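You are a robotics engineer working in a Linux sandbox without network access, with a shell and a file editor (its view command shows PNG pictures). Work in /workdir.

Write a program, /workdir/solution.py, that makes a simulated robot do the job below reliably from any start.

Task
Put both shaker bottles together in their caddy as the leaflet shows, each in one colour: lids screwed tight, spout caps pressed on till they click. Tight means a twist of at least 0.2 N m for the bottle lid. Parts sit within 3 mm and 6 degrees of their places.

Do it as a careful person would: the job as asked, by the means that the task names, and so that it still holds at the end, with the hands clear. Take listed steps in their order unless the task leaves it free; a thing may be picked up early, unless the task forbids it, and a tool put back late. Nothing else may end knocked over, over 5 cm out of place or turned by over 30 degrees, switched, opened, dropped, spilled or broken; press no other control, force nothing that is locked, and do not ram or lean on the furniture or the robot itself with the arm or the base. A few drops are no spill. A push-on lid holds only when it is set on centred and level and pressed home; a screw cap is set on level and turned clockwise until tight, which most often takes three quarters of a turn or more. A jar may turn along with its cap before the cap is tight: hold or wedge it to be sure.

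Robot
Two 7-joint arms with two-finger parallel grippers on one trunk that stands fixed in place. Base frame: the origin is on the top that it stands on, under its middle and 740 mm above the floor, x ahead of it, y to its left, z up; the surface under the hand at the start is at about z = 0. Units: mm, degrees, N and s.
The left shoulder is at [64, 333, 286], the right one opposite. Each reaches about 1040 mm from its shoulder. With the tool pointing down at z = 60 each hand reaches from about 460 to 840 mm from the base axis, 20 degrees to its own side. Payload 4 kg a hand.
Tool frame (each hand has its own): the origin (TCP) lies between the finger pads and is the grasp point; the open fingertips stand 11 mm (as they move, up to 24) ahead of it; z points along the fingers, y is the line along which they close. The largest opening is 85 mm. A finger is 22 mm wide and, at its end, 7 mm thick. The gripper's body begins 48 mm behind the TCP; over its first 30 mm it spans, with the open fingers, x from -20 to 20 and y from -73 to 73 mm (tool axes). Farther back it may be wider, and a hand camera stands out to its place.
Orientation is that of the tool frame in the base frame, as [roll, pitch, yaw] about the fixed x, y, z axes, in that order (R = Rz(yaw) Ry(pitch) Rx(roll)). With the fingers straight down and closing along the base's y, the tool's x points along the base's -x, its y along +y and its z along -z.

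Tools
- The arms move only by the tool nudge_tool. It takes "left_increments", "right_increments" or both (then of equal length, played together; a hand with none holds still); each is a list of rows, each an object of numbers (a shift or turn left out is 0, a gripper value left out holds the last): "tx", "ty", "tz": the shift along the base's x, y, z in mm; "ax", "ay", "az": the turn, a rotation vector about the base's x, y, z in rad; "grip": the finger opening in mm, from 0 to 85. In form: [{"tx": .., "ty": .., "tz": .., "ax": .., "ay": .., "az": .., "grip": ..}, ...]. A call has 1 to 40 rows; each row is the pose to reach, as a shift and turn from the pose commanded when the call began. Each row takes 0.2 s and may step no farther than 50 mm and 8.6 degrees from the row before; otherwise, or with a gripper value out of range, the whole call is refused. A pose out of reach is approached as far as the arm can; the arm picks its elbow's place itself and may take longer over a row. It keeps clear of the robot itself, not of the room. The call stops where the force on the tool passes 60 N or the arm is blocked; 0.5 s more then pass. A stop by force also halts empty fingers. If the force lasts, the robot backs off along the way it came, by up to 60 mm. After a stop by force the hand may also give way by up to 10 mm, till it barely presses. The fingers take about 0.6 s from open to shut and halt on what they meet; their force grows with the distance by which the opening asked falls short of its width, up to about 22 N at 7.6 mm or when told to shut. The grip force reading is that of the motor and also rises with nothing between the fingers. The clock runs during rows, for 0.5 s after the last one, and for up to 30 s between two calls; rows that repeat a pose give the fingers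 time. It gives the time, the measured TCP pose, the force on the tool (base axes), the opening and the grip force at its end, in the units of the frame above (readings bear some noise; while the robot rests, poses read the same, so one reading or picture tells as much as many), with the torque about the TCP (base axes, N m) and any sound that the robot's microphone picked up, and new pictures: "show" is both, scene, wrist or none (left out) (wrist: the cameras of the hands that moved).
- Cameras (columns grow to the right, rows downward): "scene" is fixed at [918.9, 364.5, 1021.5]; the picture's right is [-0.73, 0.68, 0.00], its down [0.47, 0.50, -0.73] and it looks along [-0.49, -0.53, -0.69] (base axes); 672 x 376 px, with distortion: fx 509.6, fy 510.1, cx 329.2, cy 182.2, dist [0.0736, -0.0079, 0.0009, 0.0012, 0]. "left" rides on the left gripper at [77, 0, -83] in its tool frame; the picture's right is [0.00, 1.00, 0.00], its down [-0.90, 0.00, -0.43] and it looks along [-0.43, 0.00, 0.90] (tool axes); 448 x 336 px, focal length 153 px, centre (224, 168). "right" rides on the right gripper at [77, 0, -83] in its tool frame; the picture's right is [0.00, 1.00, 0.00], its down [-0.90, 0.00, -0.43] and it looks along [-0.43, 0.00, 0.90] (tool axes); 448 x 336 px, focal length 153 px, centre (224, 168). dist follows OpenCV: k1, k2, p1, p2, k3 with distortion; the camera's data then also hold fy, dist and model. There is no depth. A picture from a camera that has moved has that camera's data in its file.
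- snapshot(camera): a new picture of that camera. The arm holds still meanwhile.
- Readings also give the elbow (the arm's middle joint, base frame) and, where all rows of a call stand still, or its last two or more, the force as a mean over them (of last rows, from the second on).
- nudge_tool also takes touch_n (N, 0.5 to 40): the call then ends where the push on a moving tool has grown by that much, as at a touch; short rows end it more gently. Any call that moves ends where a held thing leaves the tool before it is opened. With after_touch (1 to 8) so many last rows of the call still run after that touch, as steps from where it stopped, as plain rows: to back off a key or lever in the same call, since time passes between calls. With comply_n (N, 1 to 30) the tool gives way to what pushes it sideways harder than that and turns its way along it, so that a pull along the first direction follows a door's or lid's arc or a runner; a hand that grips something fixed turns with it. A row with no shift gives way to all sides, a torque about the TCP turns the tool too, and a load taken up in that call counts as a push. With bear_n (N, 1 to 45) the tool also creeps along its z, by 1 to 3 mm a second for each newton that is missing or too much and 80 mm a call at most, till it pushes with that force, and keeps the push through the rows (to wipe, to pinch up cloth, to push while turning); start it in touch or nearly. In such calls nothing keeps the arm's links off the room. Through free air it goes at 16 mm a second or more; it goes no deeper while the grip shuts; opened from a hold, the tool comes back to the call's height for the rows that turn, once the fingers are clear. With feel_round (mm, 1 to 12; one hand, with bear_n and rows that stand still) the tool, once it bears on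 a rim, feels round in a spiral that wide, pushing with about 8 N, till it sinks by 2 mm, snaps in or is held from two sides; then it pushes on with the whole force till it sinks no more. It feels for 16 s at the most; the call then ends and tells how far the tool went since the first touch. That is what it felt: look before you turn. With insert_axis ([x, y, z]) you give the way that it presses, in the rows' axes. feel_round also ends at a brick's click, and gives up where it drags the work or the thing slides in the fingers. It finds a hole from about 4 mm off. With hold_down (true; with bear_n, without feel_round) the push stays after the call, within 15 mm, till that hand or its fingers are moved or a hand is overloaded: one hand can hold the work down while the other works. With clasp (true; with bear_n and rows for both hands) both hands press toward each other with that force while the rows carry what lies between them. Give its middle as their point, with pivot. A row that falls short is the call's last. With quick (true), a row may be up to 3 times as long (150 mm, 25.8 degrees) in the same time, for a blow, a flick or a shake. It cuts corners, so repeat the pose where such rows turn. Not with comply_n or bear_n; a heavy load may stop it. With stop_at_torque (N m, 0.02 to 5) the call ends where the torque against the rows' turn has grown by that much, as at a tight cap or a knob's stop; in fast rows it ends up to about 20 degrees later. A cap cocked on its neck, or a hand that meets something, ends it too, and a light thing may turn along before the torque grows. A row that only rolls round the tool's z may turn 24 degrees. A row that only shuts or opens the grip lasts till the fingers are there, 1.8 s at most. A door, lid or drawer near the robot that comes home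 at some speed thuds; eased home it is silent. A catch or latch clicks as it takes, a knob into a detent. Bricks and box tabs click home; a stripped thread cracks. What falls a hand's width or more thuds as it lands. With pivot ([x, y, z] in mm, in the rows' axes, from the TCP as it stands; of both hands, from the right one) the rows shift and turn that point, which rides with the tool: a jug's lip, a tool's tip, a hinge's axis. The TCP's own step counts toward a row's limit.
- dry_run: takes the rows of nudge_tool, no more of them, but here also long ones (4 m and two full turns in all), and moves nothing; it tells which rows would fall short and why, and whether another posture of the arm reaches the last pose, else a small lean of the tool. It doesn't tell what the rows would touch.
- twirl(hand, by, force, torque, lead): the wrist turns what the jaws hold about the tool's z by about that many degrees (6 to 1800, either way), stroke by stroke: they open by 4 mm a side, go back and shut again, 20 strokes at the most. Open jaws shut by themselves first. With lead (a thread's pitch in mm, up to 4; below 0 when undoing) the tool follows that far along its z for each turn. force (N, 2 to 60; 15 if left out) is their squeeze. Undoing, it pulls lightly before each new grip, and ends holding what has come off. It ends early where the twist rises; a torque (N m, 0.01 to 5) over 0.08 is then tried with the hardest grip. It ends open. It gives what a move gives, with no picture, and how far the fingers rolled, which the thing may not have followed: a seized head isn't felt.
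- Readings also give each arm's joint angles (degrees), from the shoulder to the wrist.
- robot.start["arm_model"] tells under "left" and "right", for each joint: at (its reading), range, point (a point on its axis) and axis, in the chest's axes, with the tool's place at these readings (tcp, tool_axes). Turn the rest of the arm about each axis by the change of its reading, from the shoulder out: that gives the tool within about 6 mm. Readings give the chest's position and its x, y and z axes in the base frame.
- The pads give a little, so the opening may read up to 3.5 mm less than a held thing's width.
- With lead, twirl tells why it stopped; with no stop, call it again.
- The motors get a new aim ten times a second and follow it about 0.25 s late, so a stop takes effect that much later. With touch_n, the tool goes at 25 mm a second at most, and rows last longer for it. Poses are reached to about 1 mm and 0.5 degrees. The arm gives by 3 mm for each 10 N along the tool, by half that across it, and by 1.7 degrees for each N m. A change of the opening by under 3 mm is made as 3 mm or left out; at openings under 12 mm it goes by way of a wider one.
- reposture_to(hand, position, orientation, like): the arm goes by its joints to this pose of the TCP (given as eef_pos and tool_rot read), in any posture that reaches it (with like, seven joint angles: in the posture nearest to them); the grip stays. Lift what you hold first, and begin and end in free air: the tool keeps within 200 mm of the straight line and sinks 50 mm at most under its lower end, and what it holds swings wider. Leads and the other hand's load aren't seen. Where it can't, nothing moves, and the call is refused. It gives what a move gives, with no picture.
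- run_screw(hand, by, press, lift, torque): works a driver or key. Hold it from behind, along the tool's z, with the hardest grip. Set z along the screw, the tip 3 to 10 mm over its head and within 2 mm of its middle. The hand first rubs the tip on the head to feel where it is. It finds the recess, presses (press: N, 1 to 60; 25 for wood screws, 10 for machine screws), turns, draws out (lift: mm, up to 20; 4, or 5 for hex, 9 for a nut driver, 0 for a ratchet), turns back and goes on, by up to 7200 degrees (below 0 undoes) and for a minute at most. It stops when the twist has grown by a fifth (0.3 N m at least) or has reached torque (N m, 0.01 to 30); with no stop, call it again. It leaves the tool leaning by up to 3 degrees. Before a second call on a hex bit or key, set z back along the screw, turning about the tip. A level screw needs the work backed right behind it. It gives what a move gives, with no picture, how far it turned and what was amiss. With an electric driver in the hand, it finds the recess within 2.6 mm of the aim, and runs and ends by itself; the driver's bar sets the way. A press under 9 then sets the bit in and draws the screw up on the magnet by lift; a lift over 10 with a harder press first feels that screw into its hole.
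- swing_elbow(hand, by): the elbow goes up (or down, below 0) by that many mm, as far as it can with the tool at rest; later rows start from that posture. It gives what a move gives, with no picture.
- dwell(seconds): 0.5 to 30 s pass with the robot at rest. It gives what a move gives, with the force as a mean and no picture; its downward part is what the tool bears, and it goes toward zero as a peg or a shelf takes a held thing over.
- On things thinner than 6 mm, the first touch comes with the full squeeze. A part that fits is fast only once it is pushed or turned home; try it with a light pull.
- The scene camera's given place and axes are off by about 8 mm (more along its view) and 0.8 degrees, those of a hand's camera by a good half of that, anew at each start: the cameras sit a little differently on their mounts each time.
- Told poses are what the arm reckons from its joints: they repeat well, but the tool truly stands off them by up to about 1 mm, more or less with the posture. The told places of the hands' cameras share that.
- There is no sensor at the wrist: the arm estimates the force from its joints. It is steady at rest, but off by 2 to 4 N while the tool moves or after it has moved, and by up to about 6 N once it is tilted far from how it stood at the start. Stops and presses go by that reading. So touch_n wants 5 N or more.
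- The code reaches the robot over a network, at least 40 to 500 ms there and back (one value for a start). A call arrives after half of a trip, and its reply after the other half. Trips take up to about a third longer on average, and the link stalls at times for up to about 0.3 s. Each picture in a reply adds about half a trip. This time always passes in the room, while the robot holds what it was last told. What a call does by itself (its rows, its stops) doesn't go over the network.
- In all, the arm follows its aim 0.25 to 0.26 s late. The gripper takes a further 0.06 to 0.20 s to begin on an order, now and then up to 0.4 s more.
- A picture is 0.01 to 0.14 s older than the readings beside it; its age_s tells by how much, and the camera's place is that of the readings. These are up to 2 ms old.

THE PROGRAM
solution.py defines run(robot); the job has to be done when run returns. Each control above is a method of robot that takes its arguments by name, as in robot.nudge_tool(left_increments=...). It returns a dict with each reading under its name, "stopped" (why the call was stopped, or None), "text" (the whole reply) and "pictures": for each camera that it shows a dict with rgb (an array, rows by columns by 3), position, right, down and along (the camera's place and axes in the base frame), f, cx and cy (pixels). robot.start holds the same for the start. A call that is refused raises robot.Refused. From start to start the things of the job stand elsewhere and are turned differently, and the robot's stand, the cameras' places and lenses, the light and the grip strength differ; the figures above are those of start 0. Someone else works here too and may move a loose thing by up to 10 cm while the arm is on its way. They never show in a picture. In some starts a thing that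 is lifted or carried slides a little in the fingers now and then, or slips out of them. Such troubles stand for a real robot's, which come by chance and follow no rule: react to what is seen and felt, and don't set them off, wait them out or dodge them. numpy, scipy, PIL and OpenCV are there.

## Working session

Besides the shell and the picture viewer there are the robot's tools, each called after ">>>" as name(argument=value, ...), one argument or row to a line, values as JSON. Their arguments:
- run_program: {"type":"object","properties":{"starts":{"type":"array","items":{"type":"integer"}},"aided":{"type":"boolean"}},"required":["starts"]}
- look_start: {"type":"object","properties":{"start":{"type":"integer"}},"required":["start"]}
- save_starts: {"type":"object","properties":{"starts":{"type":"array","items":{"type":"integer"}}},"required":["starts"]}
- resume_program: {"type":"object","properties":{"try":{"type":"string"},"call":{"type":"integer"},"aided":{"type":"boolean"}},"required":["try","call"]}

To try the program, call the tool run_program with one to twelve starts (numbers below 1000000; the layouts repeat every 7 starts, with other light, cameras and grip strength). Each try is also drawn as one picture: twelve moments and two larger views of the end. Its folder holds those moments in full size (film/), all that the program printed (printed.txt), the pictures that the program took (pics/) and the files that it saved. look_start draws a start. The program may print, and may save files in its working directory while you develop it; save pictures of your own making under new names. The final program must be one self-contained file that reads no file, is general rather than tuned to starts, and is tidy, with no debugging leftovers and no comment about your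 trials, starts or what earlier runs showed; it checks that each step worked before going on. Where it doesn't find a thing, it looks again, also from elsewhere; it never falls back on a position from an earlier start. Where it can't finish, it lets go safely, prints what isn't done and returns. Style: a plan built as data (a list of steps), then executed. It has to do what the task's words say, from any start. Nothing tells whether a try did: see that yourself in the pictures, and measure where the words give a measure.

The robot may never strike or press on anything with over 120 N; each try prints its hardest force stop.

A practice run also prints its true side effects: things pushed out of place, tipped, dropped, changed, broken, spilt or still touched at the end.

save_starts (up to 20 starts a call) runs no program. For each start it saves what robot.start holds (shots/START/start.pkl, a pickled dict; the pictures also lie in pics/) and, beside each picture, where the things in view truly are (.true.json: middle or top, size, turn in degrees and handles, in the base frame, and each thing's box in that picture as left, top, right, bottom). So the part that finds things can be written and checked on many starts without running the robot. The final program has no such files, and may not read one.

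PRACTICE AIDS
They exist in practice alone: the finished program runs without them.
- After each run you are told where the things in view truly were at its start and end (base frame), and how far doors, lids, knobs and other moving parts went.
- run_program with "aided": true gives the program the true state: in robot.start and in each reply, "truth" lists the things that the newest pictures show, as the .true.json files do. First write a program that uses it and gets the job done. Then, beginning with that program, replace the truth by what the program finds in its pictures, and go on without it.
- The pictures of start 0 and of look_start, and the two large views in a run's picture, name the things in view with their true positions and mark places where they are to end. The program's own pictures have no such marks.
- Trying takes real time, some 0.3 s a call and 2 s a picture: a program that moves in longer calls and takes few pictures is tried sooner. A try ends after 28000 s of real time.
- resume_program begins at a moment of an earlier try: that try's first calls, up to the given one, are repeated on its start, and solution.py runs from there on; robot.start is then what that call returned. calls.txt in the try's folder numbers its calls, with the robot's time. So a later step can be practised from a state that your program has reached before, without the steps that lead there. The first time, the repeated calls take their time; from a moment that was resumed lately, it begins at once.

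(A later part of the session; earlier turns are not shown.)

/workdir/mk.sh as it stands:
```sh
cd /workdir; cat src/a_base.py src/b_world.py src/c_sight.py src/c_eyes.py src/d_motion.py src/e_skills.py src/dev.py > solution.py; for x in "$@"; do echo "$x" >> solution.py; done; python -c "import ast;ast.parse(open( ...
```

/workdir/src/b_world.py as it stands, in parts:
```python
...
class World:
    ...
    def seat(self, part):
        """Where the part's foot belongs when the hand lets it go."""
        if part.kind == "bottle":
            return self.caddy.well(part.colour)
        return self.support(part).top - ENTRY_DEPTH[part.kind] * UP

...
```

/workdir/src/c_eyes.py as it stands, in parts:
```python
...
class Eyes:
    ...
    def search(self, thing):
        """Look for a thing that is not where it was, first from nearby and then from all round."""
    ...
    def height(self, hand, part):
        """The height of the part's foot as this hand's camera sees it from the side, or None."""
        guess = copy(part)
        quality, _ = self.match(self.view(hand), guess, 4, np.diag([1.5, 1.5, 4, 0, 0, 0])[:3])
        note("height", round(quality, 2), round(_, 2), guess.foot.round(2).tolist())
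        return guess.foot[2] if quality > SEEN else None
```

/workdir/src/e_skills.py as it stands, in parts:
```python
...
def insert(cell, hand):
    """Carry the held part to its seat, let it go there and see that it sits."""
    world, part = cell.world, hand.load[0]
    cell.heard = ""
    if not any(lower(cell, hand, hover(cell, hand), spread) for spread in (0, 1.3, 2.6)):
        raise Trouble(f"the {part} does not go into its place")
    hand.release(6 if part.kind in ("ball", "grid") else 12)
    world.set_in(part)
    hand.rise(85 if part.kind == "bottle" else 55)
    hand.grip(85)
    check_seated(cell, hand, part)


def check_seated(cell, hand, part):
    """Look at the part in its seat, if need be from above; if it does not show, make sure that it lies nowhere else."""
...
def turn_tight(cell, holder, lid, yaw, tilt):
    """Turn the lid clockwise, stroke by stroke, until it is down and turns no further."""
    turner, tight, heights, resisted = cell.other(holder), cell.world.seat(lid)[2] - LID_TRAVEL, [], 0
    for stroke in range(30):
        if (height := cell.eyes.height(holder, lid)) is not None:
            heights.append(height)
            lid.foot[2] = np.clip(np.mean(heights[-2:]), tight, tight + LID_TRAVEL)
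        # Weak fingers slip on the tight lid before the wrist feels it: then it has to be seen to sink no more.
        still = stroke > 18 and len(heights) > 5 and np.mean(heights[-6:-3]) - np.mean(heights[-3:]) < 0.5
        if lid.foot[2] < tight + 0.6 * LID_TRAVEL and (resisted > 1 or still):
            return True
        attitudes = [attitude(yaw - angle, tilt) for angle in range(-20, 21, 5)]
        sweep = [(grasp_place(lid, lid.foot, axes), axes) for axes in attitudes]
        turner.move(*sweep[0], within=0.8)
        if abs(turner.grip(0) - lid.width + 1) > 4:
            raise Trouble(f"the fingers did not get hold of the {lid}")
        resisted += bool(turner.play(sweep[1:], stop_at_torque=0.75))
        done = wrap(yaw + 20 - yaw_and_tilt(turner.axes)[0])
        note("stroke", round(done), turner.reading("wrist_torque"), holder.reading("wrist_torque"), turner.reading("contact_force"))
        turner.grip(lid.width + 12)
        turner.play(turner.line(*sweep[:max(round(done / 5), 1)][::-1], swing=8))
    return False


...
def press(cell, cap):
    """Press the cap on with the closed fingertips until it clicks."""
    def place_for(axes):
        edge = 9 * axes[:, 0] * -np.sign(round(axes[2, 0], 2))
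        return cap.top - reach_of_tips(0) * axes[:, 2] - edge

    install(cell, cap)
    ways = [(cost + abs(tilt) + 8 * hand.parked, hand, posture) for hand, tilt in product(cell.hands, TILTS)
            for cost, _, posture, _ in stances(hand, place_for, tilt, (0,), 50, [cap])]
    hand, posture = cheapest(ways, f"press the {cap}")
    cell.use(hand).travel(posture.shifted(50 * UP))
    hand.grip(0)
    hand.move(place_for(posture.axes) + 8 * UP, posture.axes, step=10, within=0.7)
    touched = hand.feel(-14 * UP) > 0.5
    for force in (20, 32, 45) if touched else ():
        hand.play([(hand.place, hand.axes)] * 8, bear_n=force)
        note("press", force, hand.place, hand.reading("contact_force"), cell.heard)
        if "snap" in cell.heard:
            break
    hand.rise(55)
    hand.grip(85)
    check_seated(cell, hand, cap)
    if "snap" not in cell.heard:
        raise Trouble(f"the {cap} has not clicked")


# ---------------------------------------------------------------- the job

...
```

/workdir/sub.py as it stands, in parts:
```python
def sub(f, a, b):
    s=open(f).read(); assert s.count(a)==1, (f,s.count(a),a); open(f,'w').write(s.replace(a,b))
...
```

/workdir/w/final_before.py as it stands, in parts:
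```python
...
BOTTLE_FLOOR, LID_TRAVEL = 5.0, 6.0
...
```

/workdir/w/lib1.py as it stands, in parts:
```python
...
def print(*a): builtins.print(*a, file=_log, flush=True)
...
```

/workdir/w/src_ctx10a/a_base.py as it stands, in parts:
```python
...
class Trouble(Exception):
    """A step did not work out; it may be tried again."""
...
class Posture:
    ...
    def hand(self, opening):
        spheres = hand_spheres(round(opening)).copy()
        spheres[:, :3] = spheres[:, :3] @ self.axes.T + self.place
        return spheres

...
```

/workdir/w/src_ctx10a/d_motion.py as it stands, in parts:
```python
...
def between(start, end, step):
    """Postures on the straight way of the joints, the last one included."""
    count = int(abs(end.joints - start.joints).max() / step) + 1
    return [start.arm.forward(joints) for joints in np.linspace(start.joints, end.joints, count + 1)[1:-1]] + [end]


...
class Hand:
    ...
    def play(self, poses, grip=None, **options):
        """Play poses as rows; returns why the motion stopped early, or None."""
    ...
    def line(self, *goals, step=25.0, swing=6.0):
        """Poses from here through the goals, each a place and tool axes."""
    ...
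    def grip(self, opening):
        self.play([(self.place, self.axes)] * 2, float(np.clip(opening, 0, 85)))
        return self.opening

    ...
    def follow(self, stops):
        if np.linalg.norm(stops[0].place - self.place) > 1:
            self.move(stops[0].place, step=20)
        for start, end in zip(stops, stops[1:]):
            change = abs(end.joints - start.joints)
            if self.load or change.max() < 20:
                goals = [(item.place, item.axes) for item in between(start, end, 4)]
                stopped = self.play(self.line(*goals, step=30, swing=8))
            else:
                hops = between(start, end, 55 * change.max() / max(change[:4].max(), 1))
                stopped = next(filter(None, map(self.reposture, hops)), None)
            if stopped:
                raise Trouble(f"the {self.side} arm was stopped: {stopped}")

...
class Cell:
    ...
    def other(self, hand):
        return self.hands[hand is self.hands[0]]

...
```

>>> resume_program(
  try="042_start121",
  call=381,
  aided=true,
)

```text
start 121: the program ran to its end; ended at 754 s after 3 calls; force stops 0; side effects: none; picture: runs/044_start121/film.png
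truly, at the start (base frame, mm): bottle caddy middle [205.0, -378.0, 17.0], turned -94.0 degrees; shaker bottle middle [229.0, -118.0, 62.0], turned -90.0 degrees; mixing ball middle [119.0, -118.0, 18.0], turned -90.0 degrees; strainer grid middle [161.0, -660.0, 17.0], turned -96.0 degrees; shaker bottle middle [229.0, -28.0, 52.0], turned -90.0 degrees; mixing ball middle [119.0, -28.0, 18.0], turned -90.0 degrees; strainer grid middle [151.0, -750.0, 17.0], turned -96.0 degrees; bottle lid middle [235.0, -759.0, 22.0], turned -96.0 degrees; spout cap middle [76.0, -741.0, 12.0], turned -96.0 degrees; bottle lid middle [245.0, -670.0, 22.0], turned -96.0 degrees; spout cap middle [86.0, -652.0, 12.0], turned -96.0 degrees; bottle lid tray middle [166.0, -706.0, 8.0], turned -96.0 degrees; bottle tray middle [179.0, -73.0, 8.0], turned -90.0 degrees; napkin middle [351.0, 257.0, 18.0], its own corners [[315.0, 211.0, 1.0], [266.0, 279.0, 15.0], [380.0, 358.0, 1.0], [467.0, 147.0, 1.0]], 32% lying open; shaker leaflet middle [479.0, -355.0, 133.0], turned -85.0 degrees
truly, at the end (base frame, mm): bottle caddy middle [205.0, -378.0, 17.0], turned -94.0 degrees; shaker bottle middle [208.0, -329.0, 68.0], turned -104.0 degrees; strainer grid middle [207.0, -329.0, 125.0], turned -21.0 degrees; shaker bottle middle [203.0, -429.0, 58.0], turned 171.0 degrees; mixing ball middle [207.0, -435.0, 29.0], turned 163.0 degrees; bottle lid middle [235.0, -759.0, 22.0], turned -96.0 degrees; spout cap middle [76.0, -741.0, 12.0], turned -96.0 degrees; bottle lid middle [203.0, -429.0, 112.0], turned 104.0 degrees; spout cap middle [86.0, -652.0, 12.0], turned -96.0 degrees; bottle lid tray middle [166.0, -706.0, 8.0], turned -96.0 degrees; napkin middle [351.0, 257.0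, 18.0], its own corners [[315.0, 211.0, 1.0], [266.0, 279.0, 15.0], [380.0, 358.0, 1.0], [467.0, 147.0, 1.0]], 32% lying open
746.9 [194.5, -527.7, 85.6] [-96.8, 55.8, -22.7, 104.2, -7.7, 74.7, 97.6] [-97.  56. -24. 104.  -7.  75.  97.] None
750.5 [200.7, -644.3, 79.7] [-82.3, 48.3, -10.1, 92.2, -5.5, 74.2, 47.1] [-83.  49. -12.  92.  -4.  74.  46.] None
754.1 [235.9, -762.1, 141.7] [-67.9, 41.1, 2.1, 80.0, -2.9, 73.9, -3.9] [-69.  41.   0.  80.  -2.  74.  -5.] None
```

```bash
cd /workdir && python - <<'E'
L=[l.split() for l in open('runs/041_start121/calls.txt') if l[0].isdigit()]
p=0
for l in L:
    t=float(l[1])
    if l[3]=='reposture_to' and t-p>6 or t-p>7: print(l, round(t-p,1))
    p=t
print(L[-1])
E
sed -n 370,420p runs/041_start121/calls.txt | tr '\n' ';'; ls runs/041_start121/pics | tr '\n' ' '
```

```text
['5', '13.8', 's', 'reposture_to'] 7.6
['16', '39.3', 's', 'reposture_to'] 6.2
['20', '53.9', 's', 'reposture_to'] 10.5
['26', '69.8', 's', 'reposture_to'] 7.6
['40', '104.4', 's', 'reposture_to'] 7.8
['51', '131.0', 's', 'reposture_to'] 7.7
['57', '148.4', 's', 'nudge_tool'] 9.6
['373', '732.3', 's', 'reposture_to'] 7.6
['399', '782.1', 's', 'reposture_to'] 7.1
['404', '799.4', 's', 'reposture_to'] 8.9
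['611', '1159.2', 's', 'nudge_tool']
370 719.2 s reposture_to;371 720.5 s nudge_tool;372 724.7 s nudge_tool;373 732.3 s reposture_to;374 733.6 s nudge_tool;375 735.2 s nudge_tool;376 737.7 s reposture_to;377 739.0 s nudge_tool;378 739.4 s snapshot;379 741.7 s nudge_tool;380 742.1 s snapshot;381 743.6 s nudge_tool;382 746.9 s nudge_tool;383 748.5 s nudge_tool;384 750.1 s nudge_tool;385 756.4 s nudge_tool;386 757.6 s nudge_tool;387 758.0 s snapshot;388 759.7 s nudge_tool;389 761.6 s nudge_tool;390 762.9 s nudge_tool;391 765.1 s nudge_tool;392 766.5 s nudge_tool;393 768.0 s nudge_tool;394 769.7 s nudge_tool;395 771.1 s nudge_tool;396 773.3 s reposture_to;397 774.6 s nudge_tool;398 775.0 s snapshot;399 782.1 s reposture_to;400 785.9 s reposture_to;401 787.3 s nudge_tool;402 789.0 s nudge_tool;403 790.5 s nudge_tool;404 799.4 s reposture_to;405 800.6 s nudge_tool;406 801.9 s nudge_tool;407 803.2 s nudge_tool;408 807.5 s nudge_tool;409 809.1 s nudge_tool;410 810.6 s nudge_tool;411 813.3 s reposture_to;412 816.0 s reposture_to;413 817.3 s nudge_tool;414 817.7 s snapshot;415 819.6 s nudge_tool;416 820.8 s nudge_tool;417 823.5 s nudge_tool;418 823.9 s snapshot;419 825.4 s nudge_tool;420 827.4 s nudge_tool;000_left.json 000_left.png 000_right.json 000_right.png 000_scene.json 000_scene.png 014_right.json 014_right.png 019_right.json 019_right.png 024_right.json 024_right.png 032_left.json 032_left.png 036_left.json 036_left.png 040_left.json 040_left.png 050_right.json 050_right.png 054_right.json 054_right.png 058_right.json 058_right.png 064_right.json 064_right.png 068_right.json 068_right.png 072_right.json 072_right.png 081_right.json 081_right.png 083_right.json 083_right.png 092_right.json 092_right.png 106_right.json 106_right.png 114_left.json 114_left.png 116_left.json 116_left.png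 124_left.json 124_left.png 137_left.json 137_left.png 148_right.json 148_right.png 150_right.json 150_right.png 158_right.json 158_right.png 170_right.json 170_right.png 176_right.json 176_right.png 178_right.json 178_right.png 188_right.json 188_right.png 198_right.json 198_right.png 203_right.json 203_right.png 205_right.json 205_right.png 214_right.json 214_right.png 225_right.json 225_right.png 230_right.json 230_right.png 233_right.json 233_right.png 242_right.json 242_right.png 255_right.json 255_right.png 260_right.json 260_right.png 263_right.json 263_right.png 270_right.json 270_right.png 281_right.json 281_right.png 295_left.json 295_left.png 298_right.json 298_right.png 306_right.json 306_right.png 312_right.json 312_right.png 319_right.json 319_right.png 326_right.json 326_right.png 333_right.json 333_right.png 340_right.json 340_right.png 347_right.json 347_right.png 355_right.json 355_right.png 364_right.json 364_right.png 371_right.json 371_right.png 378_right.json 378_right.png 386_right.json 386_right.png 392_right.json 392_right.png 398_right.json 398_right.png 404_right.json 404_right.png 424_right.json 424_right.png 426_right.json 426_right.png 433_right.json 433_right.png 444_right.json 444_right.png 461_right.json 461_right.png 466_left.json 466_left.png 472_left.json 472_left.png 478_left.json 478_left.png 484_left.json 484_left.png 493_left.json 493_left.png 499_left.json 499_left.png 506_left.json 506_left.png 513_left.json 513_left.png 522_left.json 522_left.png 528_left.json 528_left.png 535_left.json 535_left.png 541_left.json 541_left.png 547_left.json 547_left.png 554_left.json 554_left.png 560_left.json 560_left.png 566_left.json 566_left.png 582_right.json 582_right.png 584_right.json 584_right.png 593_right.json 593_right.png 605_right.json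 605_right.png 620_right.json 620_right.png 625_right.json 625_right.png 627_right.json 627_right.png 634_right.json 634_right.png 647_right.json 647_right.png 662_right.json 662_right.png 
```

View /workdir/runs/041_start121/film.png

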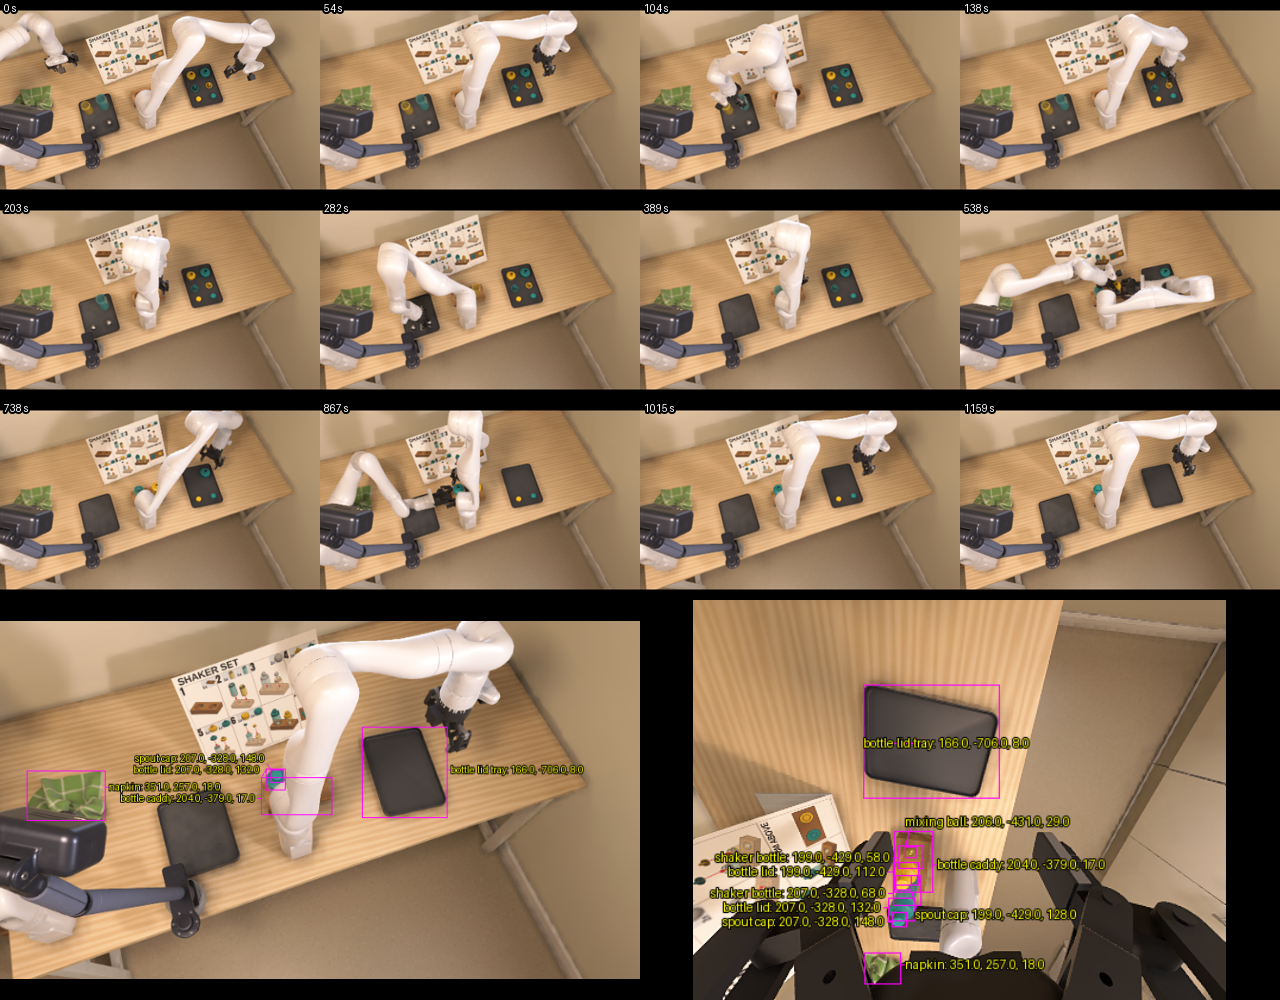

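```bash
cd /workdir && cat runs/042_start120/printed.txt; awk '/STEP 9 /,0' runs/042_start120/log.txt | cut -c1-230 | head -90; cat runs/041_start120/printed.txt
```

```text
DONE
 848.3 #527 STEP 9 press yellow cap
 850.0 #528    . nud r 3 [215.5, -380.4, 184.0] [ 68. -85.] F [-2.5, 0.7, 0.0] w 79.6 q [-109   63  -35  126  -16   71  151]   
 858.4 #529    . rep r 0 [93.2, -708.2, 339.8] [-85.   0.] F [-0.4, 0.4, -1.3] w 79.6 q [-84  10   1  90   0  81   1]   
 859.3 #530    . nud r 2 [93.4, -708.2, 339.6] [-85.   0.] F [-0.6, 1.3, -0.5] w 79.6 q [-84  10   1  90   0  81   0]   
 860.5 #531    . nud l 2 [439.9, 329.4, 339.8] [0. 0.] F [2.1, 1.5, -3.3] w 52.6 q [ 1 10  1 90  0 81  0]   
 862.6 #532    . rep l 0 [435.2, 119.9, 221.2] [-30.   0.] F [0.2, 2.7, 0.7] w 52.6 q [29 21  0 96  1 62  0]   
 864.6 #533    . rep l 0 [293.4, -51.2, 102.8] [-60.  -0.] F [0.5, 0.3, -1.1] w 52.6 q [ 58  33  -1 103   1  44   1]   
 865.6 #534    . nud l 2 [293.3, -50.8, 103.5] [-60.   0.] F [1.4, 0.4, -1.4] w 52.6 q [ 57  33  -1 103   1  44   1]   
 865.6 #535 look yellow cap 0.87 1.0 [-0.4  0.8  0. ]
 865.6 #535 LOOK True yellow cap err [-0.9 -0.1  0. ] tilt 0/0.0 
 867.5 #536    . nud l 6 [293.1, -49.2, 47.9] [-60.   0.] F [0.5, 0.4, 0.5] w 52.6 q [ 57  39  -1 106   1  35   0]   
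 867.5 #537 look yellow cap 0.86 1.0 [ 0.3 -0.3  0. ]
 867.5 #537 LOOK True yellow cap err [-0.6 -0.4  0. ] tilt 0/0.0 
 868.6 #538    . nud l 2 [293.3, -51.1, 47.3] [-60.  -0.] F [1.2, 1.0, 0.4] w 52.6 q [ 57  39  -1 106   1  35   1]   
 869.6 #539    . nud l 2 [293.7, -50.4, 48.5] [-60.  -0.] F [0.4, 1.4, -0.8] w 52.6 q [ 58  39  -1 106   2  35   0]   
 871.6 #540    . nud l 7 [292.8, -50.4, 29.3] [-60.  -0.] F [1.8, 0.0, -0.9] w 52.6 q [ 58  41  -1 106   2  32   0] {'touch_n': 6}  
 873.4 #541    . nud l 2 [293.0, -50.4, 29.5] [-60.  -0.] F [1.3, 0.7, -0.6] w 29.9 q [ 58  41  -1 106   2  32   0]   
 874.6 #542    . nud l 3 [293.0, -49.9, 54.9] [-60.  -0.] F [-0.2, 0.2, -5.3] w 29.9 q [ 58  38  -1 106   2  36   0]   
 877.7 #543    . nud l 12 [195.5, -244.9, 219.1] [-90.   0.] F [2.3, 1.3, -1.6] w 29.9 q [73 43 -8 60  6 78 10]   
 878.7 #544    . nud l 2 [196.8, -244.0, 219.8] [-90.  -0.] F [1.5, 0.6, -1.9] w 29.9 q [73 43 -8 60  6 78 10]   
 878.7 #545 load yellow cap [(np.float64(0.93), [-0.1, 0.5, -0.2], np.float64(-0.0)), (np.float64(0.96), [0.4, 0.5, -0.8], np.float64(-0.1)), (np.float64(0.86), [0.3, 0.5, -1.2], np.float64(-0.1))]
 878.7 #545 look yellow lid 0.87 0.61 [-0.9  0.6  0. ]
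 878.7 #545 LOOK True yellow lid err [-0.1  0.1 -0.5] tilt 0/0.0 | HELD yellow cap err [-0.7 -0.1  0.5] tilt 1/0.3
 880.0 #546    . nud l 3 [195.6, -273.8, 219.2] [270.  -1.] F [1.0, -0.5, -1.8] w 29.9 q [74 47 -8 52  6 81 10]   
 881.6 #547    . nud l 5 [194.8, -274.5, 160.9] [-90.  -0.] F [1.4, -0.5, -1.6] w 29.9 q [74 49 -8 58  6 73  9]   
 882.6 #548    . nud l 2 [195.0, -272.7, 161.6] [-90.  -0.] F [1.5, -0.5, -1.5] w 29.9 q [74 49 -8 58  6 73  9]   
 883.5 #549    . nud l 2 [196.1, -273.9, 161.6] [-90.  -0.] F [0.9, -0.5, -0.6] w 29.9 q [74 49 -8 58  6 73  9]   
 886.0 #550    . nud l 9 [195.3, -274.3, 146.8] [-90.  -0.] F [0.5, -0.2, 0.4] w 29.9 q [74 50 -8 59  6 71  9] {'touch_n': 7.0} stopped in row 9 (left hand): the force on the tool changed by as much as was asked; the commanded pos
 887.3 #551    . nud l 4 [195.4, -274.7, 146.8] [-90.  -0.] F [0.3, 1.0, 0.4] w 29.9 q [74 50 -8 59  6 71  9] {'touch_n': 7.0} stopped in row 4 (left hand): the force on the tool changed by as much as was asked; the commanded pose
 887.3 #551 lower yellow cap [0. 0. 0.] short 0.5
 888.5 #552    . nud l 2 [195.5, -273.8, 146.9] [-90.  -0.] F [0.5, -0.4, -0.3] w 42.1 q [74 50 -8 59  6 71  9]   
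 889.9 #553    . nud l 4 [194.6, -274.0, 201.6] [-90.  -0.] F [-0.4, -0.1, -2.5] w 42.1 q [74 48 -9 54  6 79  9]   
 891.3 #554    . nud l 2 [194.7, -274.0, 201.3] [-90.  -0.] F [-0.4, 0.1, -2.6] w 85.3 q [74 48 -9 54  6 79  9]   
 892.9 #555    . nud l 5 [194.5, -213.7, 201.6] [270.  -1.] F [0.2, -0.7, -0.6] w 85.3 q [ 71  39 -10  71   6  70  10]   
 893.8 #556    . nud l 2 [194.5, -214.0, 201.5] [-90.  -0.] F [0.3, -0.6, -0.7] w 85.3 q [ 71  39 -10  71   6  70  10]   
 893.8 #557 look yellow cap 0.43 1.0 [-1.6  1.1  0. ]
 893.8 #557 LOOK True yellow cap err [-0.1  0.1  0. ] tilt 0/0.0 
 897.1 #558    . rep l 0 [195.1, -273.6, 335.8] [-90.  -0.] F [1.0, 0.6, -3.7] w 85.3 q [ 77  48  -2  27   1 105  12]   
 898.9 #559    . nud l 6 [194.1, -274.0, 211.4] [270.   0.] F [0.9, 1.4, -2.5] w 85.3 q [76 47 -2 52  2 81 12]   
 900.5 #560    . nud l 2 [194.2, -274.0, 211.3] [270.   0.] F [1.0, 1.1, -2.4] w 0.0 q [76 47 -2 52  2 81 12]   
 902.4 #561    . nud l 6 [195.5, -274.0, 168.9] [-90.  -0.] F [2.2, 0.4, -0.2] w 0.0 q [77 49 -1 57  1 74 12]   
 904.2 #562    . nud l 5 [195.4, -274.5, 161.1] [-90.  -0.] F [1.7, 0.7, 1.2] w 0.0 q [77 49 -1 58  1 73 12] {'touch_n': 7.0} stopped in row 5 (left hand): the force on the tool changed by as much as was asked; the commanded pose 
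 905.4 #563    . nud l 3 [195.6, -274.6, 160.8] [-90.  -0.] F [2.4, 1.1, 7.5] w 0.0 q [77 49 -1 58  1 73 12] {'touch_n': 7.0}  
 907.5 #564    . nud l 8 [194.7, -276.2, 159.6] [-90.  -0.] F [-1.2, 4.6, 20.0] w 0.0 q [77 49 -1 58  1 73 12] {'bear_n': 20}  ['heard: snap']
 907.5 #564 press 20 [ 194.7 -276.2  159.6] [-1.2  4.6 20. ] snap
 908.9 #565    . nud l 4 [195.7, -273.2, 198.5] [-90.   0.] F [-0.3, -0.2, -2.0] w 0.0 q [77 48 -1 54  1 79 12]   
 909.9 #566    . nud l 2 [194.9, -276.6, 214.3] [-90.  -0.] F [2.0, 0.7, -2.5] w 0.0 q [77 47 -2 52  1 81 12]   
 911.5 #567    . nud l 2 [195.0, -276.6, 214.4] [-90.  -0.] F [2.0, 0.7, -2.4] w 85.3 q [77 47 -2 52  1 81 12]   
 913.1 #568    . nud l 5 [194.3, -216.5, 215.3] [-90.  -1.] F [2.3, -1.5, -1.5] w 85.3 q [75 38 -2 69  1 72 13]   
 914.1 #569    . nud l 2 [195.3, -216.3, 213.7] [-90.  -0.] F [2.1, -1.2, -0.5] w 85.3 q [75 38 -2 69  2 72 13]   
 914.1 #570 look yellow cap 0.39 1.0 [-0.8  1.3  0. ]
 914.1 #570 LOOK True yellow cap err [-1.1  1.1  1. ] tilt 0/0.0 
 914.1 #570 STEP 10 press teal cap
 916.9 #571    . rep l 0 [436.4, 36.2, 288.6] [-45.  -0.] F [0.5, -0.7, -0.7] w 85.3 q [37 24 -1 79  1 77  7]   
 919.4 #572    . rep l 0 [440.1, 330.4, 340.4] [-0. -0.] F [1.3, 1.0, -0.1] w 85.3 q [ 1 10  1 90  0 80  1]   
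 920.4 #573    . nud l 2 [440.0, 329.9, 340.3] [ 0. -0.] F [1.4, 0.4, -1.4] w 85.3 q [ 1 10  1 90  0 80  0]   
 921.8 #574    . nud r 2 [93.3, -708.2, 339.6] [-85.   0.] F [-0.6, 1.1, -0.5] w 52.6 q [-84  10   1  90   0  81   0]   
 924.7 #575    . rep r 0 [383.0, -576.7, 290.0] [-37.   3.] F [-1.9, -0.6, -0.1] w 52.6 q [-37  16   0  90   1  76   0]   
 927.7 #576    . rep r 0 [478.8, -254.2, 235.8] [12.  5.] F [-0.7, -0.6, 0.3] w 52.6 q [10 24 -1 91  1 71  1]   
 930.6 #577    . rep r 0 [292.8, 41.7, 179.7] [60.  8.] F [-0.2, -0.6, -1.2] w 52.6 q [57 30 -2 91  2 67  0]   
 932.1 #578    . nud r 5 [292.9, 41.4, 104.4] [60.  8.] F [-0.6, 0.4, 0.9] w 52.6 q [56 37 -2 96  2 56  1]   
 932.1 #579 look teal cap 0.8 1.0 [-0.3  0.3  0. ]
 932.1 #579 LOOK True teal cap err [-0.5 -0.4  0. ] tilt 0/0.0 
 934.0 #580    . nud r 6 [292.7, 40.7, 49.2] [60.  8.] F [-0.2, -1.5, 1.9] w 52.6 q [57 42 -1 98  1 48  2]   
 934.0 #581 look teal cap 0.79 1.0 [ 0.7 -0.1  0. ]
 934.0 #581 LOOK True teal cap err [ 0.1 -0.5  0. ] tilt 0/0.0 
 935.2 #582    . nud r 2 [293.3, 42.1, 49.7] [60.  8.] F [-1.0, -0.6, 0.0] w 52.6 q [58 42 -1 98  1 47  1]   
 937.1 #583    . nud r 7 [293.6, 41.7, 30.6] [60.  8.] F [-0.9, 0.4, -0.5] w 52.6 q [58 44 -1 99  1 45  1] {'touch_n': 6}  
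 938.5 #584    . nud r 2 [293.6, 41.7, 30.8] [60.  8.] F [-0.9, 0.4, -0.5] w 29.9 q [58 44 -1 99  1 45  1]   
 939.8 #585    . nud r 3 [293.4, 41.3, 55.5] [60.  8.] F [-1.6, 0.3, -1.1] w 29.9 q [58 41 -1 98  1 48  1]   
 945.8 #586    . nud r 27 [190.7, -365.6, 240.2] [-15.   8.] F [-0.3, 0.8, -0.4] w 29.9 q [ 16 -16  23 132   6  70 -11]   
 946.8 #587    . nud r 2 [192.0, -365.3, 241.3] [-15.   8.] F [-0.9, 0.4, -0.4] w 29.9 q [ 16 -16  23 132   5  70 -11]   
 946.8 #588 load teal cap [(np.float64(0.79), [0.2, 0.3, -0.0], np.float64(-0.0)), (np.float64(0.81), [0.2, 0.3, -0.0], np.float64(-0.1)), (np.float64(0.78), [-0.0, 0.4, -0.1], np.float64(-0.1))]
 946.8 #588 look teal lid 0.9 0.62 [ 0.6 -0.5  0. ]
 946.8 #588 LOOK True teal lid err [-0.4 -0.4 -0.5] tilt 0/0.0 | HELD teal cap err [ 0.7  0.1 -0.5] tilt 0/0.1
 948.1 #589    . nud r 3 [221.0, -374.3, 241.1] [-15.   8.] F [-1.4, 0.9, -0.1] w 29.9 q [ 16 -11  26 129   4  69  -7]   
 949.7 #590    . nud r 5 [221.0, -373.7, 182.9] [-15.   8.] F [-2.0, 0.3, -0.9] w 29.9 q [ 15  -4  29 137   2  54  -2]   
 951.8 #591    . nud r 9 [221.4, -374.1, 167.8] [-15.   8.] F [-2.5, -0.2, 1.6] w 29.9 q [ 14  -1  30 139   1  50   0] {'touch_n': 7.0} stopped in row 8 (right hand): the force on the tool changed by as much as was asked; the comm
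 952.9 #592    . nud r 4 [221.7, -373.7, 167.8] [-15.   8.] F [-1.4, 1.8, 2.9] w 29.9 q [ 14  -1  30 139   1  50   0] {'touch_n': 7.0} stopped in row 3 (right hand): the force on the tool changed by as much as was asked; the comma
 952.9 #592 lower teal cap [0. 0. 0.] short -0.0
 954.3 #593    . nud r 2 [221.8, -373.7, 167.8] [-15.   8.] F [-1.0, 1.8, 1.6] w 42.1 q [ 14  -1  30 139   1  50   0]   
 955.7 #594    . nud r 4 [221.1, -373.8, 223.0] [-15.   8.] F [-1.4, 2.2, -1.1] w 42.1 q [ 15  -9  26 131   4  64  -6]   
 957.1 #595    . nud r 2 [221.1, -373.8, 222.9] [-15.   8.] F [-1.4, 2.2, -1.1] w 85.3 q [ 15  -9  26 131   4  64  -6]   
 959.2 #596    . rep r 0 [182.5, -363.4, 222.9] [-15.   8.] F [-0.3, 0.3, 1.0] w 85.3 q [-15 -14   0 135   0  66   1]   
 960.2 #597    . nud r 2 [182.7, -363.4, 222.8] [-15.   8.] F [-0.7, -0.2, 1.0] w 85.3 q [-15 -13   0 135   0  66   0]   
 960.2 #598 look teal cap 0.49 1.0 [-2.8  2.1  0. ]
 960.2 #598 LOOK True teal cap err [-0.4 -0.4  0. ] tilt 0/0.0 
 961.7 #599    . nud r 2 [218.4, -373.7, 231.3] [-15.  -0.] F [-1.0, 1.4, 0.0] w 85.3 q [-15 -16   1 134   0  61   1]   
 962.7 #600    . nud r 2 [218.0, -373.6, 230.9] [-15.  -0.] F [-0.7, 0.5, 0.1] w 85.3 q [-15 -16   1 134   0  61   1]   
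 964.3 #601    . nud r 2 [218.0, -373.6, 230.8] [-15.  -0.] F [-0.7, 0.5, 0.1] w 0.0 q [-15 -16   1 134   0  61   1]   
Mishap: the yellow cap is not in its place
Mishap: no way to take the yellow cap
Mishap: no way to take the yellow cap
Mishap: no way to take the yellow cap
Mishap: no way to take the yellow cap
Mishap: no way to take the yellow cap
Mishap: no way to take the yellow cap
Mishap: no way to take the yellow cap
Not done: press the spout caps on (yellow cap); take the hands away
```

```bash
cd /workdir && grep -h " look .* cap \| look .* grid \| look ball" runs/03[0-4]*/log.txt runs/04[0-2]*/log.txt | wc -l; python - <<'E'
import glob,re,collections,numpy as np
Q=collections.defaultdict(list)
for f in glob.glob('/workdir/runs/03[0-4]*/log.txt')+glob.glob('/workdir/runs/04[0-2]*/log.txt'):
    L=open(f).read().split('\n'); placed=None
    for l in L:
        m=re.search(r' lower (.*?) \[',l)
        if m: placed=m[1]
        if 'STEP' in l: placed=None
        m=re.search(r' look (.*?) ([\d.]+) ([\d.]+) \[',l)
        if m and m[1]==placed: Q[m[1]].append((float(m[2]),f.split('/')[-2]))
for k,v in Q.items():
    v.sort(); print(k,len(v),v[:8],np.median([a for a,b in v]))
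E
```

```text
824
yellow bottle 40 [(0.62, '032_start87'), (0.65, '030_start46'), (0.66, '042_start120'), (0.67, '030_start53'), (0.68, '030_start59'), (0.7, '032_start81'), (0.71, '031_start73'), (0.71, '032_start73')] 0.82
teal bottle 41 [(0.7, '030_start46'), (0.74, '032_start83'), (0.76, '031_start62'), (0.81, '032_start87'), (0.83, '030_start49'), (0.83, '030_start59'), (0.83, '030_start63'), (0.83, '032_start88')] 0.88
ball for the yellow bottle 40 [(0.21, '034_start101'), (0.23, '030_start59'), (0.27, '031_start73'), (0.27, '032_start81'), (0.28, '031_start65'), (0.29, '031_start67'), (0.31, '034_start100'), (0.32, '032_start88')] 0.55
ball for the teal bottle 40 [(0.26, '032_start83'), (0.3, '031_start69'), (0.34, '030_start55'), (0.36, '031_start58'), (0.41, '032_start87'), (0.44, '030_start60'), (0.44, '034_start100'), (0.46, '032_start88')] 0.66
yellow grid 40 [(0.57, '034_start100'), (0.59, '032_start85'), (0.6, '030_start59'), (0.63, '032_start81'), (0.65, '031_start73'), (0.67, '032_start87'), (0.69, '032_start82'), (0.7, '030_start63')] 0.785
teal grid 40 [(0.48, '034_start100'), (0.5, '034_start101'), (0.55, '032_start82'), (0.58, '032_start86'), (0.61, '030_start61'), (0.61, '032_start89'), (0.65, '030_start59'), (0.66, '032_start73')] 0.72
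yellow lid 80 [(0.45, '030_start49'), (0.65, '042_start120'), (0.68, '032_start81'), (0.68, '032_start84'), (0.71, '030_start53'), (0.71, '032_start81'), (0.72, '030_start55'), (0.72, '030_start59')] 0.88
teal lid 80 [(0.0, '034_start100'), (0.0, '034_start100'), (0.07, '034_start100'), (0.69, '031_start65'), (0.75, '032_start86'), (0.76, '031_start79'), (0.78, '031_start58'), (0.78, '031_start72')] 0.92
yellow cap 80 [(0.16, '030_start49'), (0.17, '030_start49'), (0.27, '031_start79'), (0.3, '042_start118'), (0.32, '030_start49'), (0.32, '030_start49'), (0.32, '031_start79'), (0.32, '040_start96')] 0.495
teal cap 78 [(0.33, '032_start86'), (0.34, '034_start101'), (0.4, '034_start101'), (0.41, '032_start82'), (0.41, '042_start120'), (0.42, '030_start59'), (0.42, '032_start85'), (0.44, '030_start59')] 0.56
```

```bash
cd /workdir && python - <<'E'
import glob,re,collections
C=collections.Counter(); n=0
for f in sorted(glob.glob('/workdir/runs/0[234]*/log.txt')):
    step=None; seen=[]; trouble=False
    for l in open(f):
        m=re.search(r'STEP (\d+)',l)
        if m: step=int(m[1]); trouble=False
        if 'TROUBLE' in l or 'DROP' in l or 'SPOIL' in l: trouble=True
        m=re.search(r' found (.*?) [\d.]+ \[',l)
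        if m and step and not trouble: seen.append((step,m[1]))
    n+=1
    if seen: print(f.split('/')[-2], seen[:4])
print(n)
E
```

```text
024_start0 [(9, 'teal lid')]
024_start29 [(11, 'yellow cap')]
024_start33 [(5, 'yellow grid')]
024_start34 [(1, 'ball for the yellow bottle'), (1, 'yellow bottle'), (1, 'ball for the yellow bottle')]
025_start30 [(2, 'teal bottle')]
025_start31 [(2, 'teal bottle'), (2, 'teal bottle'), (2, 'ball for the teal bottle'), (9, 'yellow cap')]
025_start32 [(1, 'yellow bottle'), (1, 'yellow bottle'), (1, 'yellow bottle'), (1, 'yellow bottle')]
025_start33 [(2, 'teal bottle'), (2, 'teal bottle'), (2, 'teal bottle'), (2, 'teal bottle')]
027_start30 [(2, 'teal bottle'), (9, 'yellow cap'), (9, 'yellow cap'), (9, 'yellow cap')]
028_start39 [(1, 'yellow bottle'), (2, 'teal bottle'), (2, 'teal bottle'), (2, 'teal bottle')]
028_start40 [(1, 'yellow bottle'), (1, 'yellow bottle'), (1, 'yellow bottle'), (1, 'yellow bottle')]
028_start41 [(1, 'yellow bottle'), (2, 'teal bottle'), (2, 'teal bottle'), (2, 'bottle tray')]
028_start44 [(1, 'yellow bottle'), (2, 'teal bottle'), (2, 'teal bottle'), (2, 'teal bottle')]
029_start45 [(1, 'yellow bottle')]
029_start46 [(2, 'ball for the yellow bottle')]
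029_start49 [(9, 'yellow cap')]
029_start50 [(4, 'ball for the teal bottle')]
029_start52 [(10, 'teal cap')]
029_start56 [(6, 'teal grid')]
030_start57 [(1, 'yellow bottle'), (10, 'teal cap')]
030_start59 [(5, 'yellow grid')]
030_start60 [(1, 'yellow bottle')]
030_start62 [(1, 'yellow bottle'), (3, 'ball for the yellow bottle')]
030_start63 [(1, 'yellow bottle')]
031_start62 [(5, 'yellow grid')]
031_start66 [(8, 'teal lid')]
031_start67 [(10, 'teal cap')]
031_start72 [(1, 'yellow bottle')]
031_start73 [(1, 'yellow bottle'), (2, 'teal bottle')]
031_start79 [(8, 'teal lid')]
032_start62 [(1, 'yellow bottle')]
032_start80 [(5, 'yellow grid')]
032_start84 [(1, 'ball for the teal bottle')]
032_start87 [(3, 'ball for the teal bottle'), (5, 'yellow grid')]
032_start88 [(9, 'yellow cap'), (10, 'teal cap'), (10, 'teal cap'), (10, 'teal cap')]
034_start100 [(8, 'teal lid'), (8, 'teal lid'), (8, 'teal lid'), (8, 'teal lid')]
034_start101 [(8, 'teal lid')]
039_start90 [(2, 'teal bottle')]
039_start93 [(8, 'teal lid')]
039_start94 [(2, 'teal bottle')]
039_start96 [(5, 'yellow grid')]
042_start118 [(2, 'teal bottle'), (2, 'teal bottle')]
042_start121 [(8, 'teal lid'), (8, 'teal lid'), (8, 'teal lid'), (8, 'teal lid')]
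042_start123 [(8, 'teal lid')]
88
```

```bash
cd /workdir && cp -r src w/src_ctx11a && cat sub.py && python - <<'E'
from sub import *
sub(D, '''            change = abs(end.joints - start.joints)
            if self.load or change.max() < 20:
                goals = [(item.place, item.axes) for item in between(start, end, 4)]
                stopped = self.play(self.line(*goals, step=30, swing=8))
            else:
                hops = between(start, end, 55 * change.max() / max(change[:4].max(), 1))
                stopped = next(filter(None, map(self.reposture, hops)), None)
''', '''            if self.load or abs(end.joints - start.joints).max() < 20:
                goals = [(item.place, item.axes) for item in between(start, end, 4)]
                stopped = self.play(self.line(*goals, step=30, swing=8))
            else:
                # Over a longer hop the arm may choose another way than the one that was checked.
                stopped = next(filter(None, map(self.reposture, between(start, end, 45))), None)
''')
sub(E, '''    turner, tight, heights, resisted = cell.other(holder), cell.world.seat(lid)[2] - LID_TRAVEL, [], 0
    for stroke in range(30):
        if (height := cell.eyes.height(holder, lid)) is not None:
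            heights.append(height)
            lid.foot[2] = np.clip(np.mean(heights[-2:]), tight, tight + LID_TRAVEL)
        # Weak fingers slip on the tight lid before the wrist feels it: then it has to be seen to sink no more.
        still = stroke > 18 and len(heights) > 5 and np.mean(heights[-6:-3]) - np.mean(heights[-3:]) < 0.5
        if lid.foot[2] < tight + 0.6 * LID_TRAVEL and (resisted > 1 or still):
            return True
''', '''    turner, heights, resisted = cell.other(holder), [], 0
    first, tight = lid.foot[2], cell.world.seat(lid)[2] - LID_TRAVEL
    for stroke in range(30):
        if (height := cell.eyes.height(holder, lid)) is not None:
            heights.append(height)
            lid.foot[2] = np.clip(first + np.mean(heights[-2:]) - heights[0], tight, tight + LID_TRAVEL)
        down = lid.foot[2] < tight + LID_TRAVEL / 2
        # A lid that resists before it has sunk or gone a full turn round is cocked, not tight.
        if resisted > 1 and (down or stroke - resisted > 10):
            return True
        # Weak fingers slip on the tight lid before the wrist feels it: then it has to be seen to sink no more.
        if down and len(heights) > 19 and np.mean(heights[-6:-3]) - np.mean(heights[-3:]) < 0.5:
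            return True
''')
sub(E, '''    hand.grip(85)
    check_seated(cell, hand, part)
''', '''    hand.grip(85)
    if part.kind != "cap":
        check_seated(cell, hand, part)
''')
sub(E, '''    """Carry the held part to its seat, let it go there and see that it sits."""''',
       '''    """Carry the held part to its seat, let it go there and see that it sits; a cap shows that by its click."""''')
sub(E, '''    check_seated(cell, hand, cap)
    if "snap" not in cell.heard:
        raise Trouble(f"the {cap} has not clicked")
''', '''    if "snap" not in cell.heard:
        check_seated(cell, hand, cap)
        raise Trouble(f"the {cap} has not clicked")
    cell.heard = ""
''')
E
grep -h "heard" runs/0[234]*/log.txt | grep -o "heard: [a-z, ]*" | sort | uniq -c; grep -h " press [0-9]" runs/0[234]*/log.txt | awk '{print $4, $NF}' | sed 's/[-0-9.]*\]$/none/' | sort | uniq -c
```

```text
def sub(f, a, b):
    s=open(f).read(); assert s.count(a)==1, (f,s.count(a),a); open(f,'w').write(s.replace(a,b))
A,B,S,C,D,E=['/workdir/src/%s.py'%n for n in ('a_base','b_world','c_sight','c_eyes','d_motion','e_skills')]
    122 heard: snap
    117 heard: thud
      6 15 none
     46 20 none
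     70 20 snap
      2 25 none
      4 25 snap
     46 32 snap
      6 35 none
      6 45 none
```

```bash
cd /workdir && sh mk.sh
```

```text
(no output)
```

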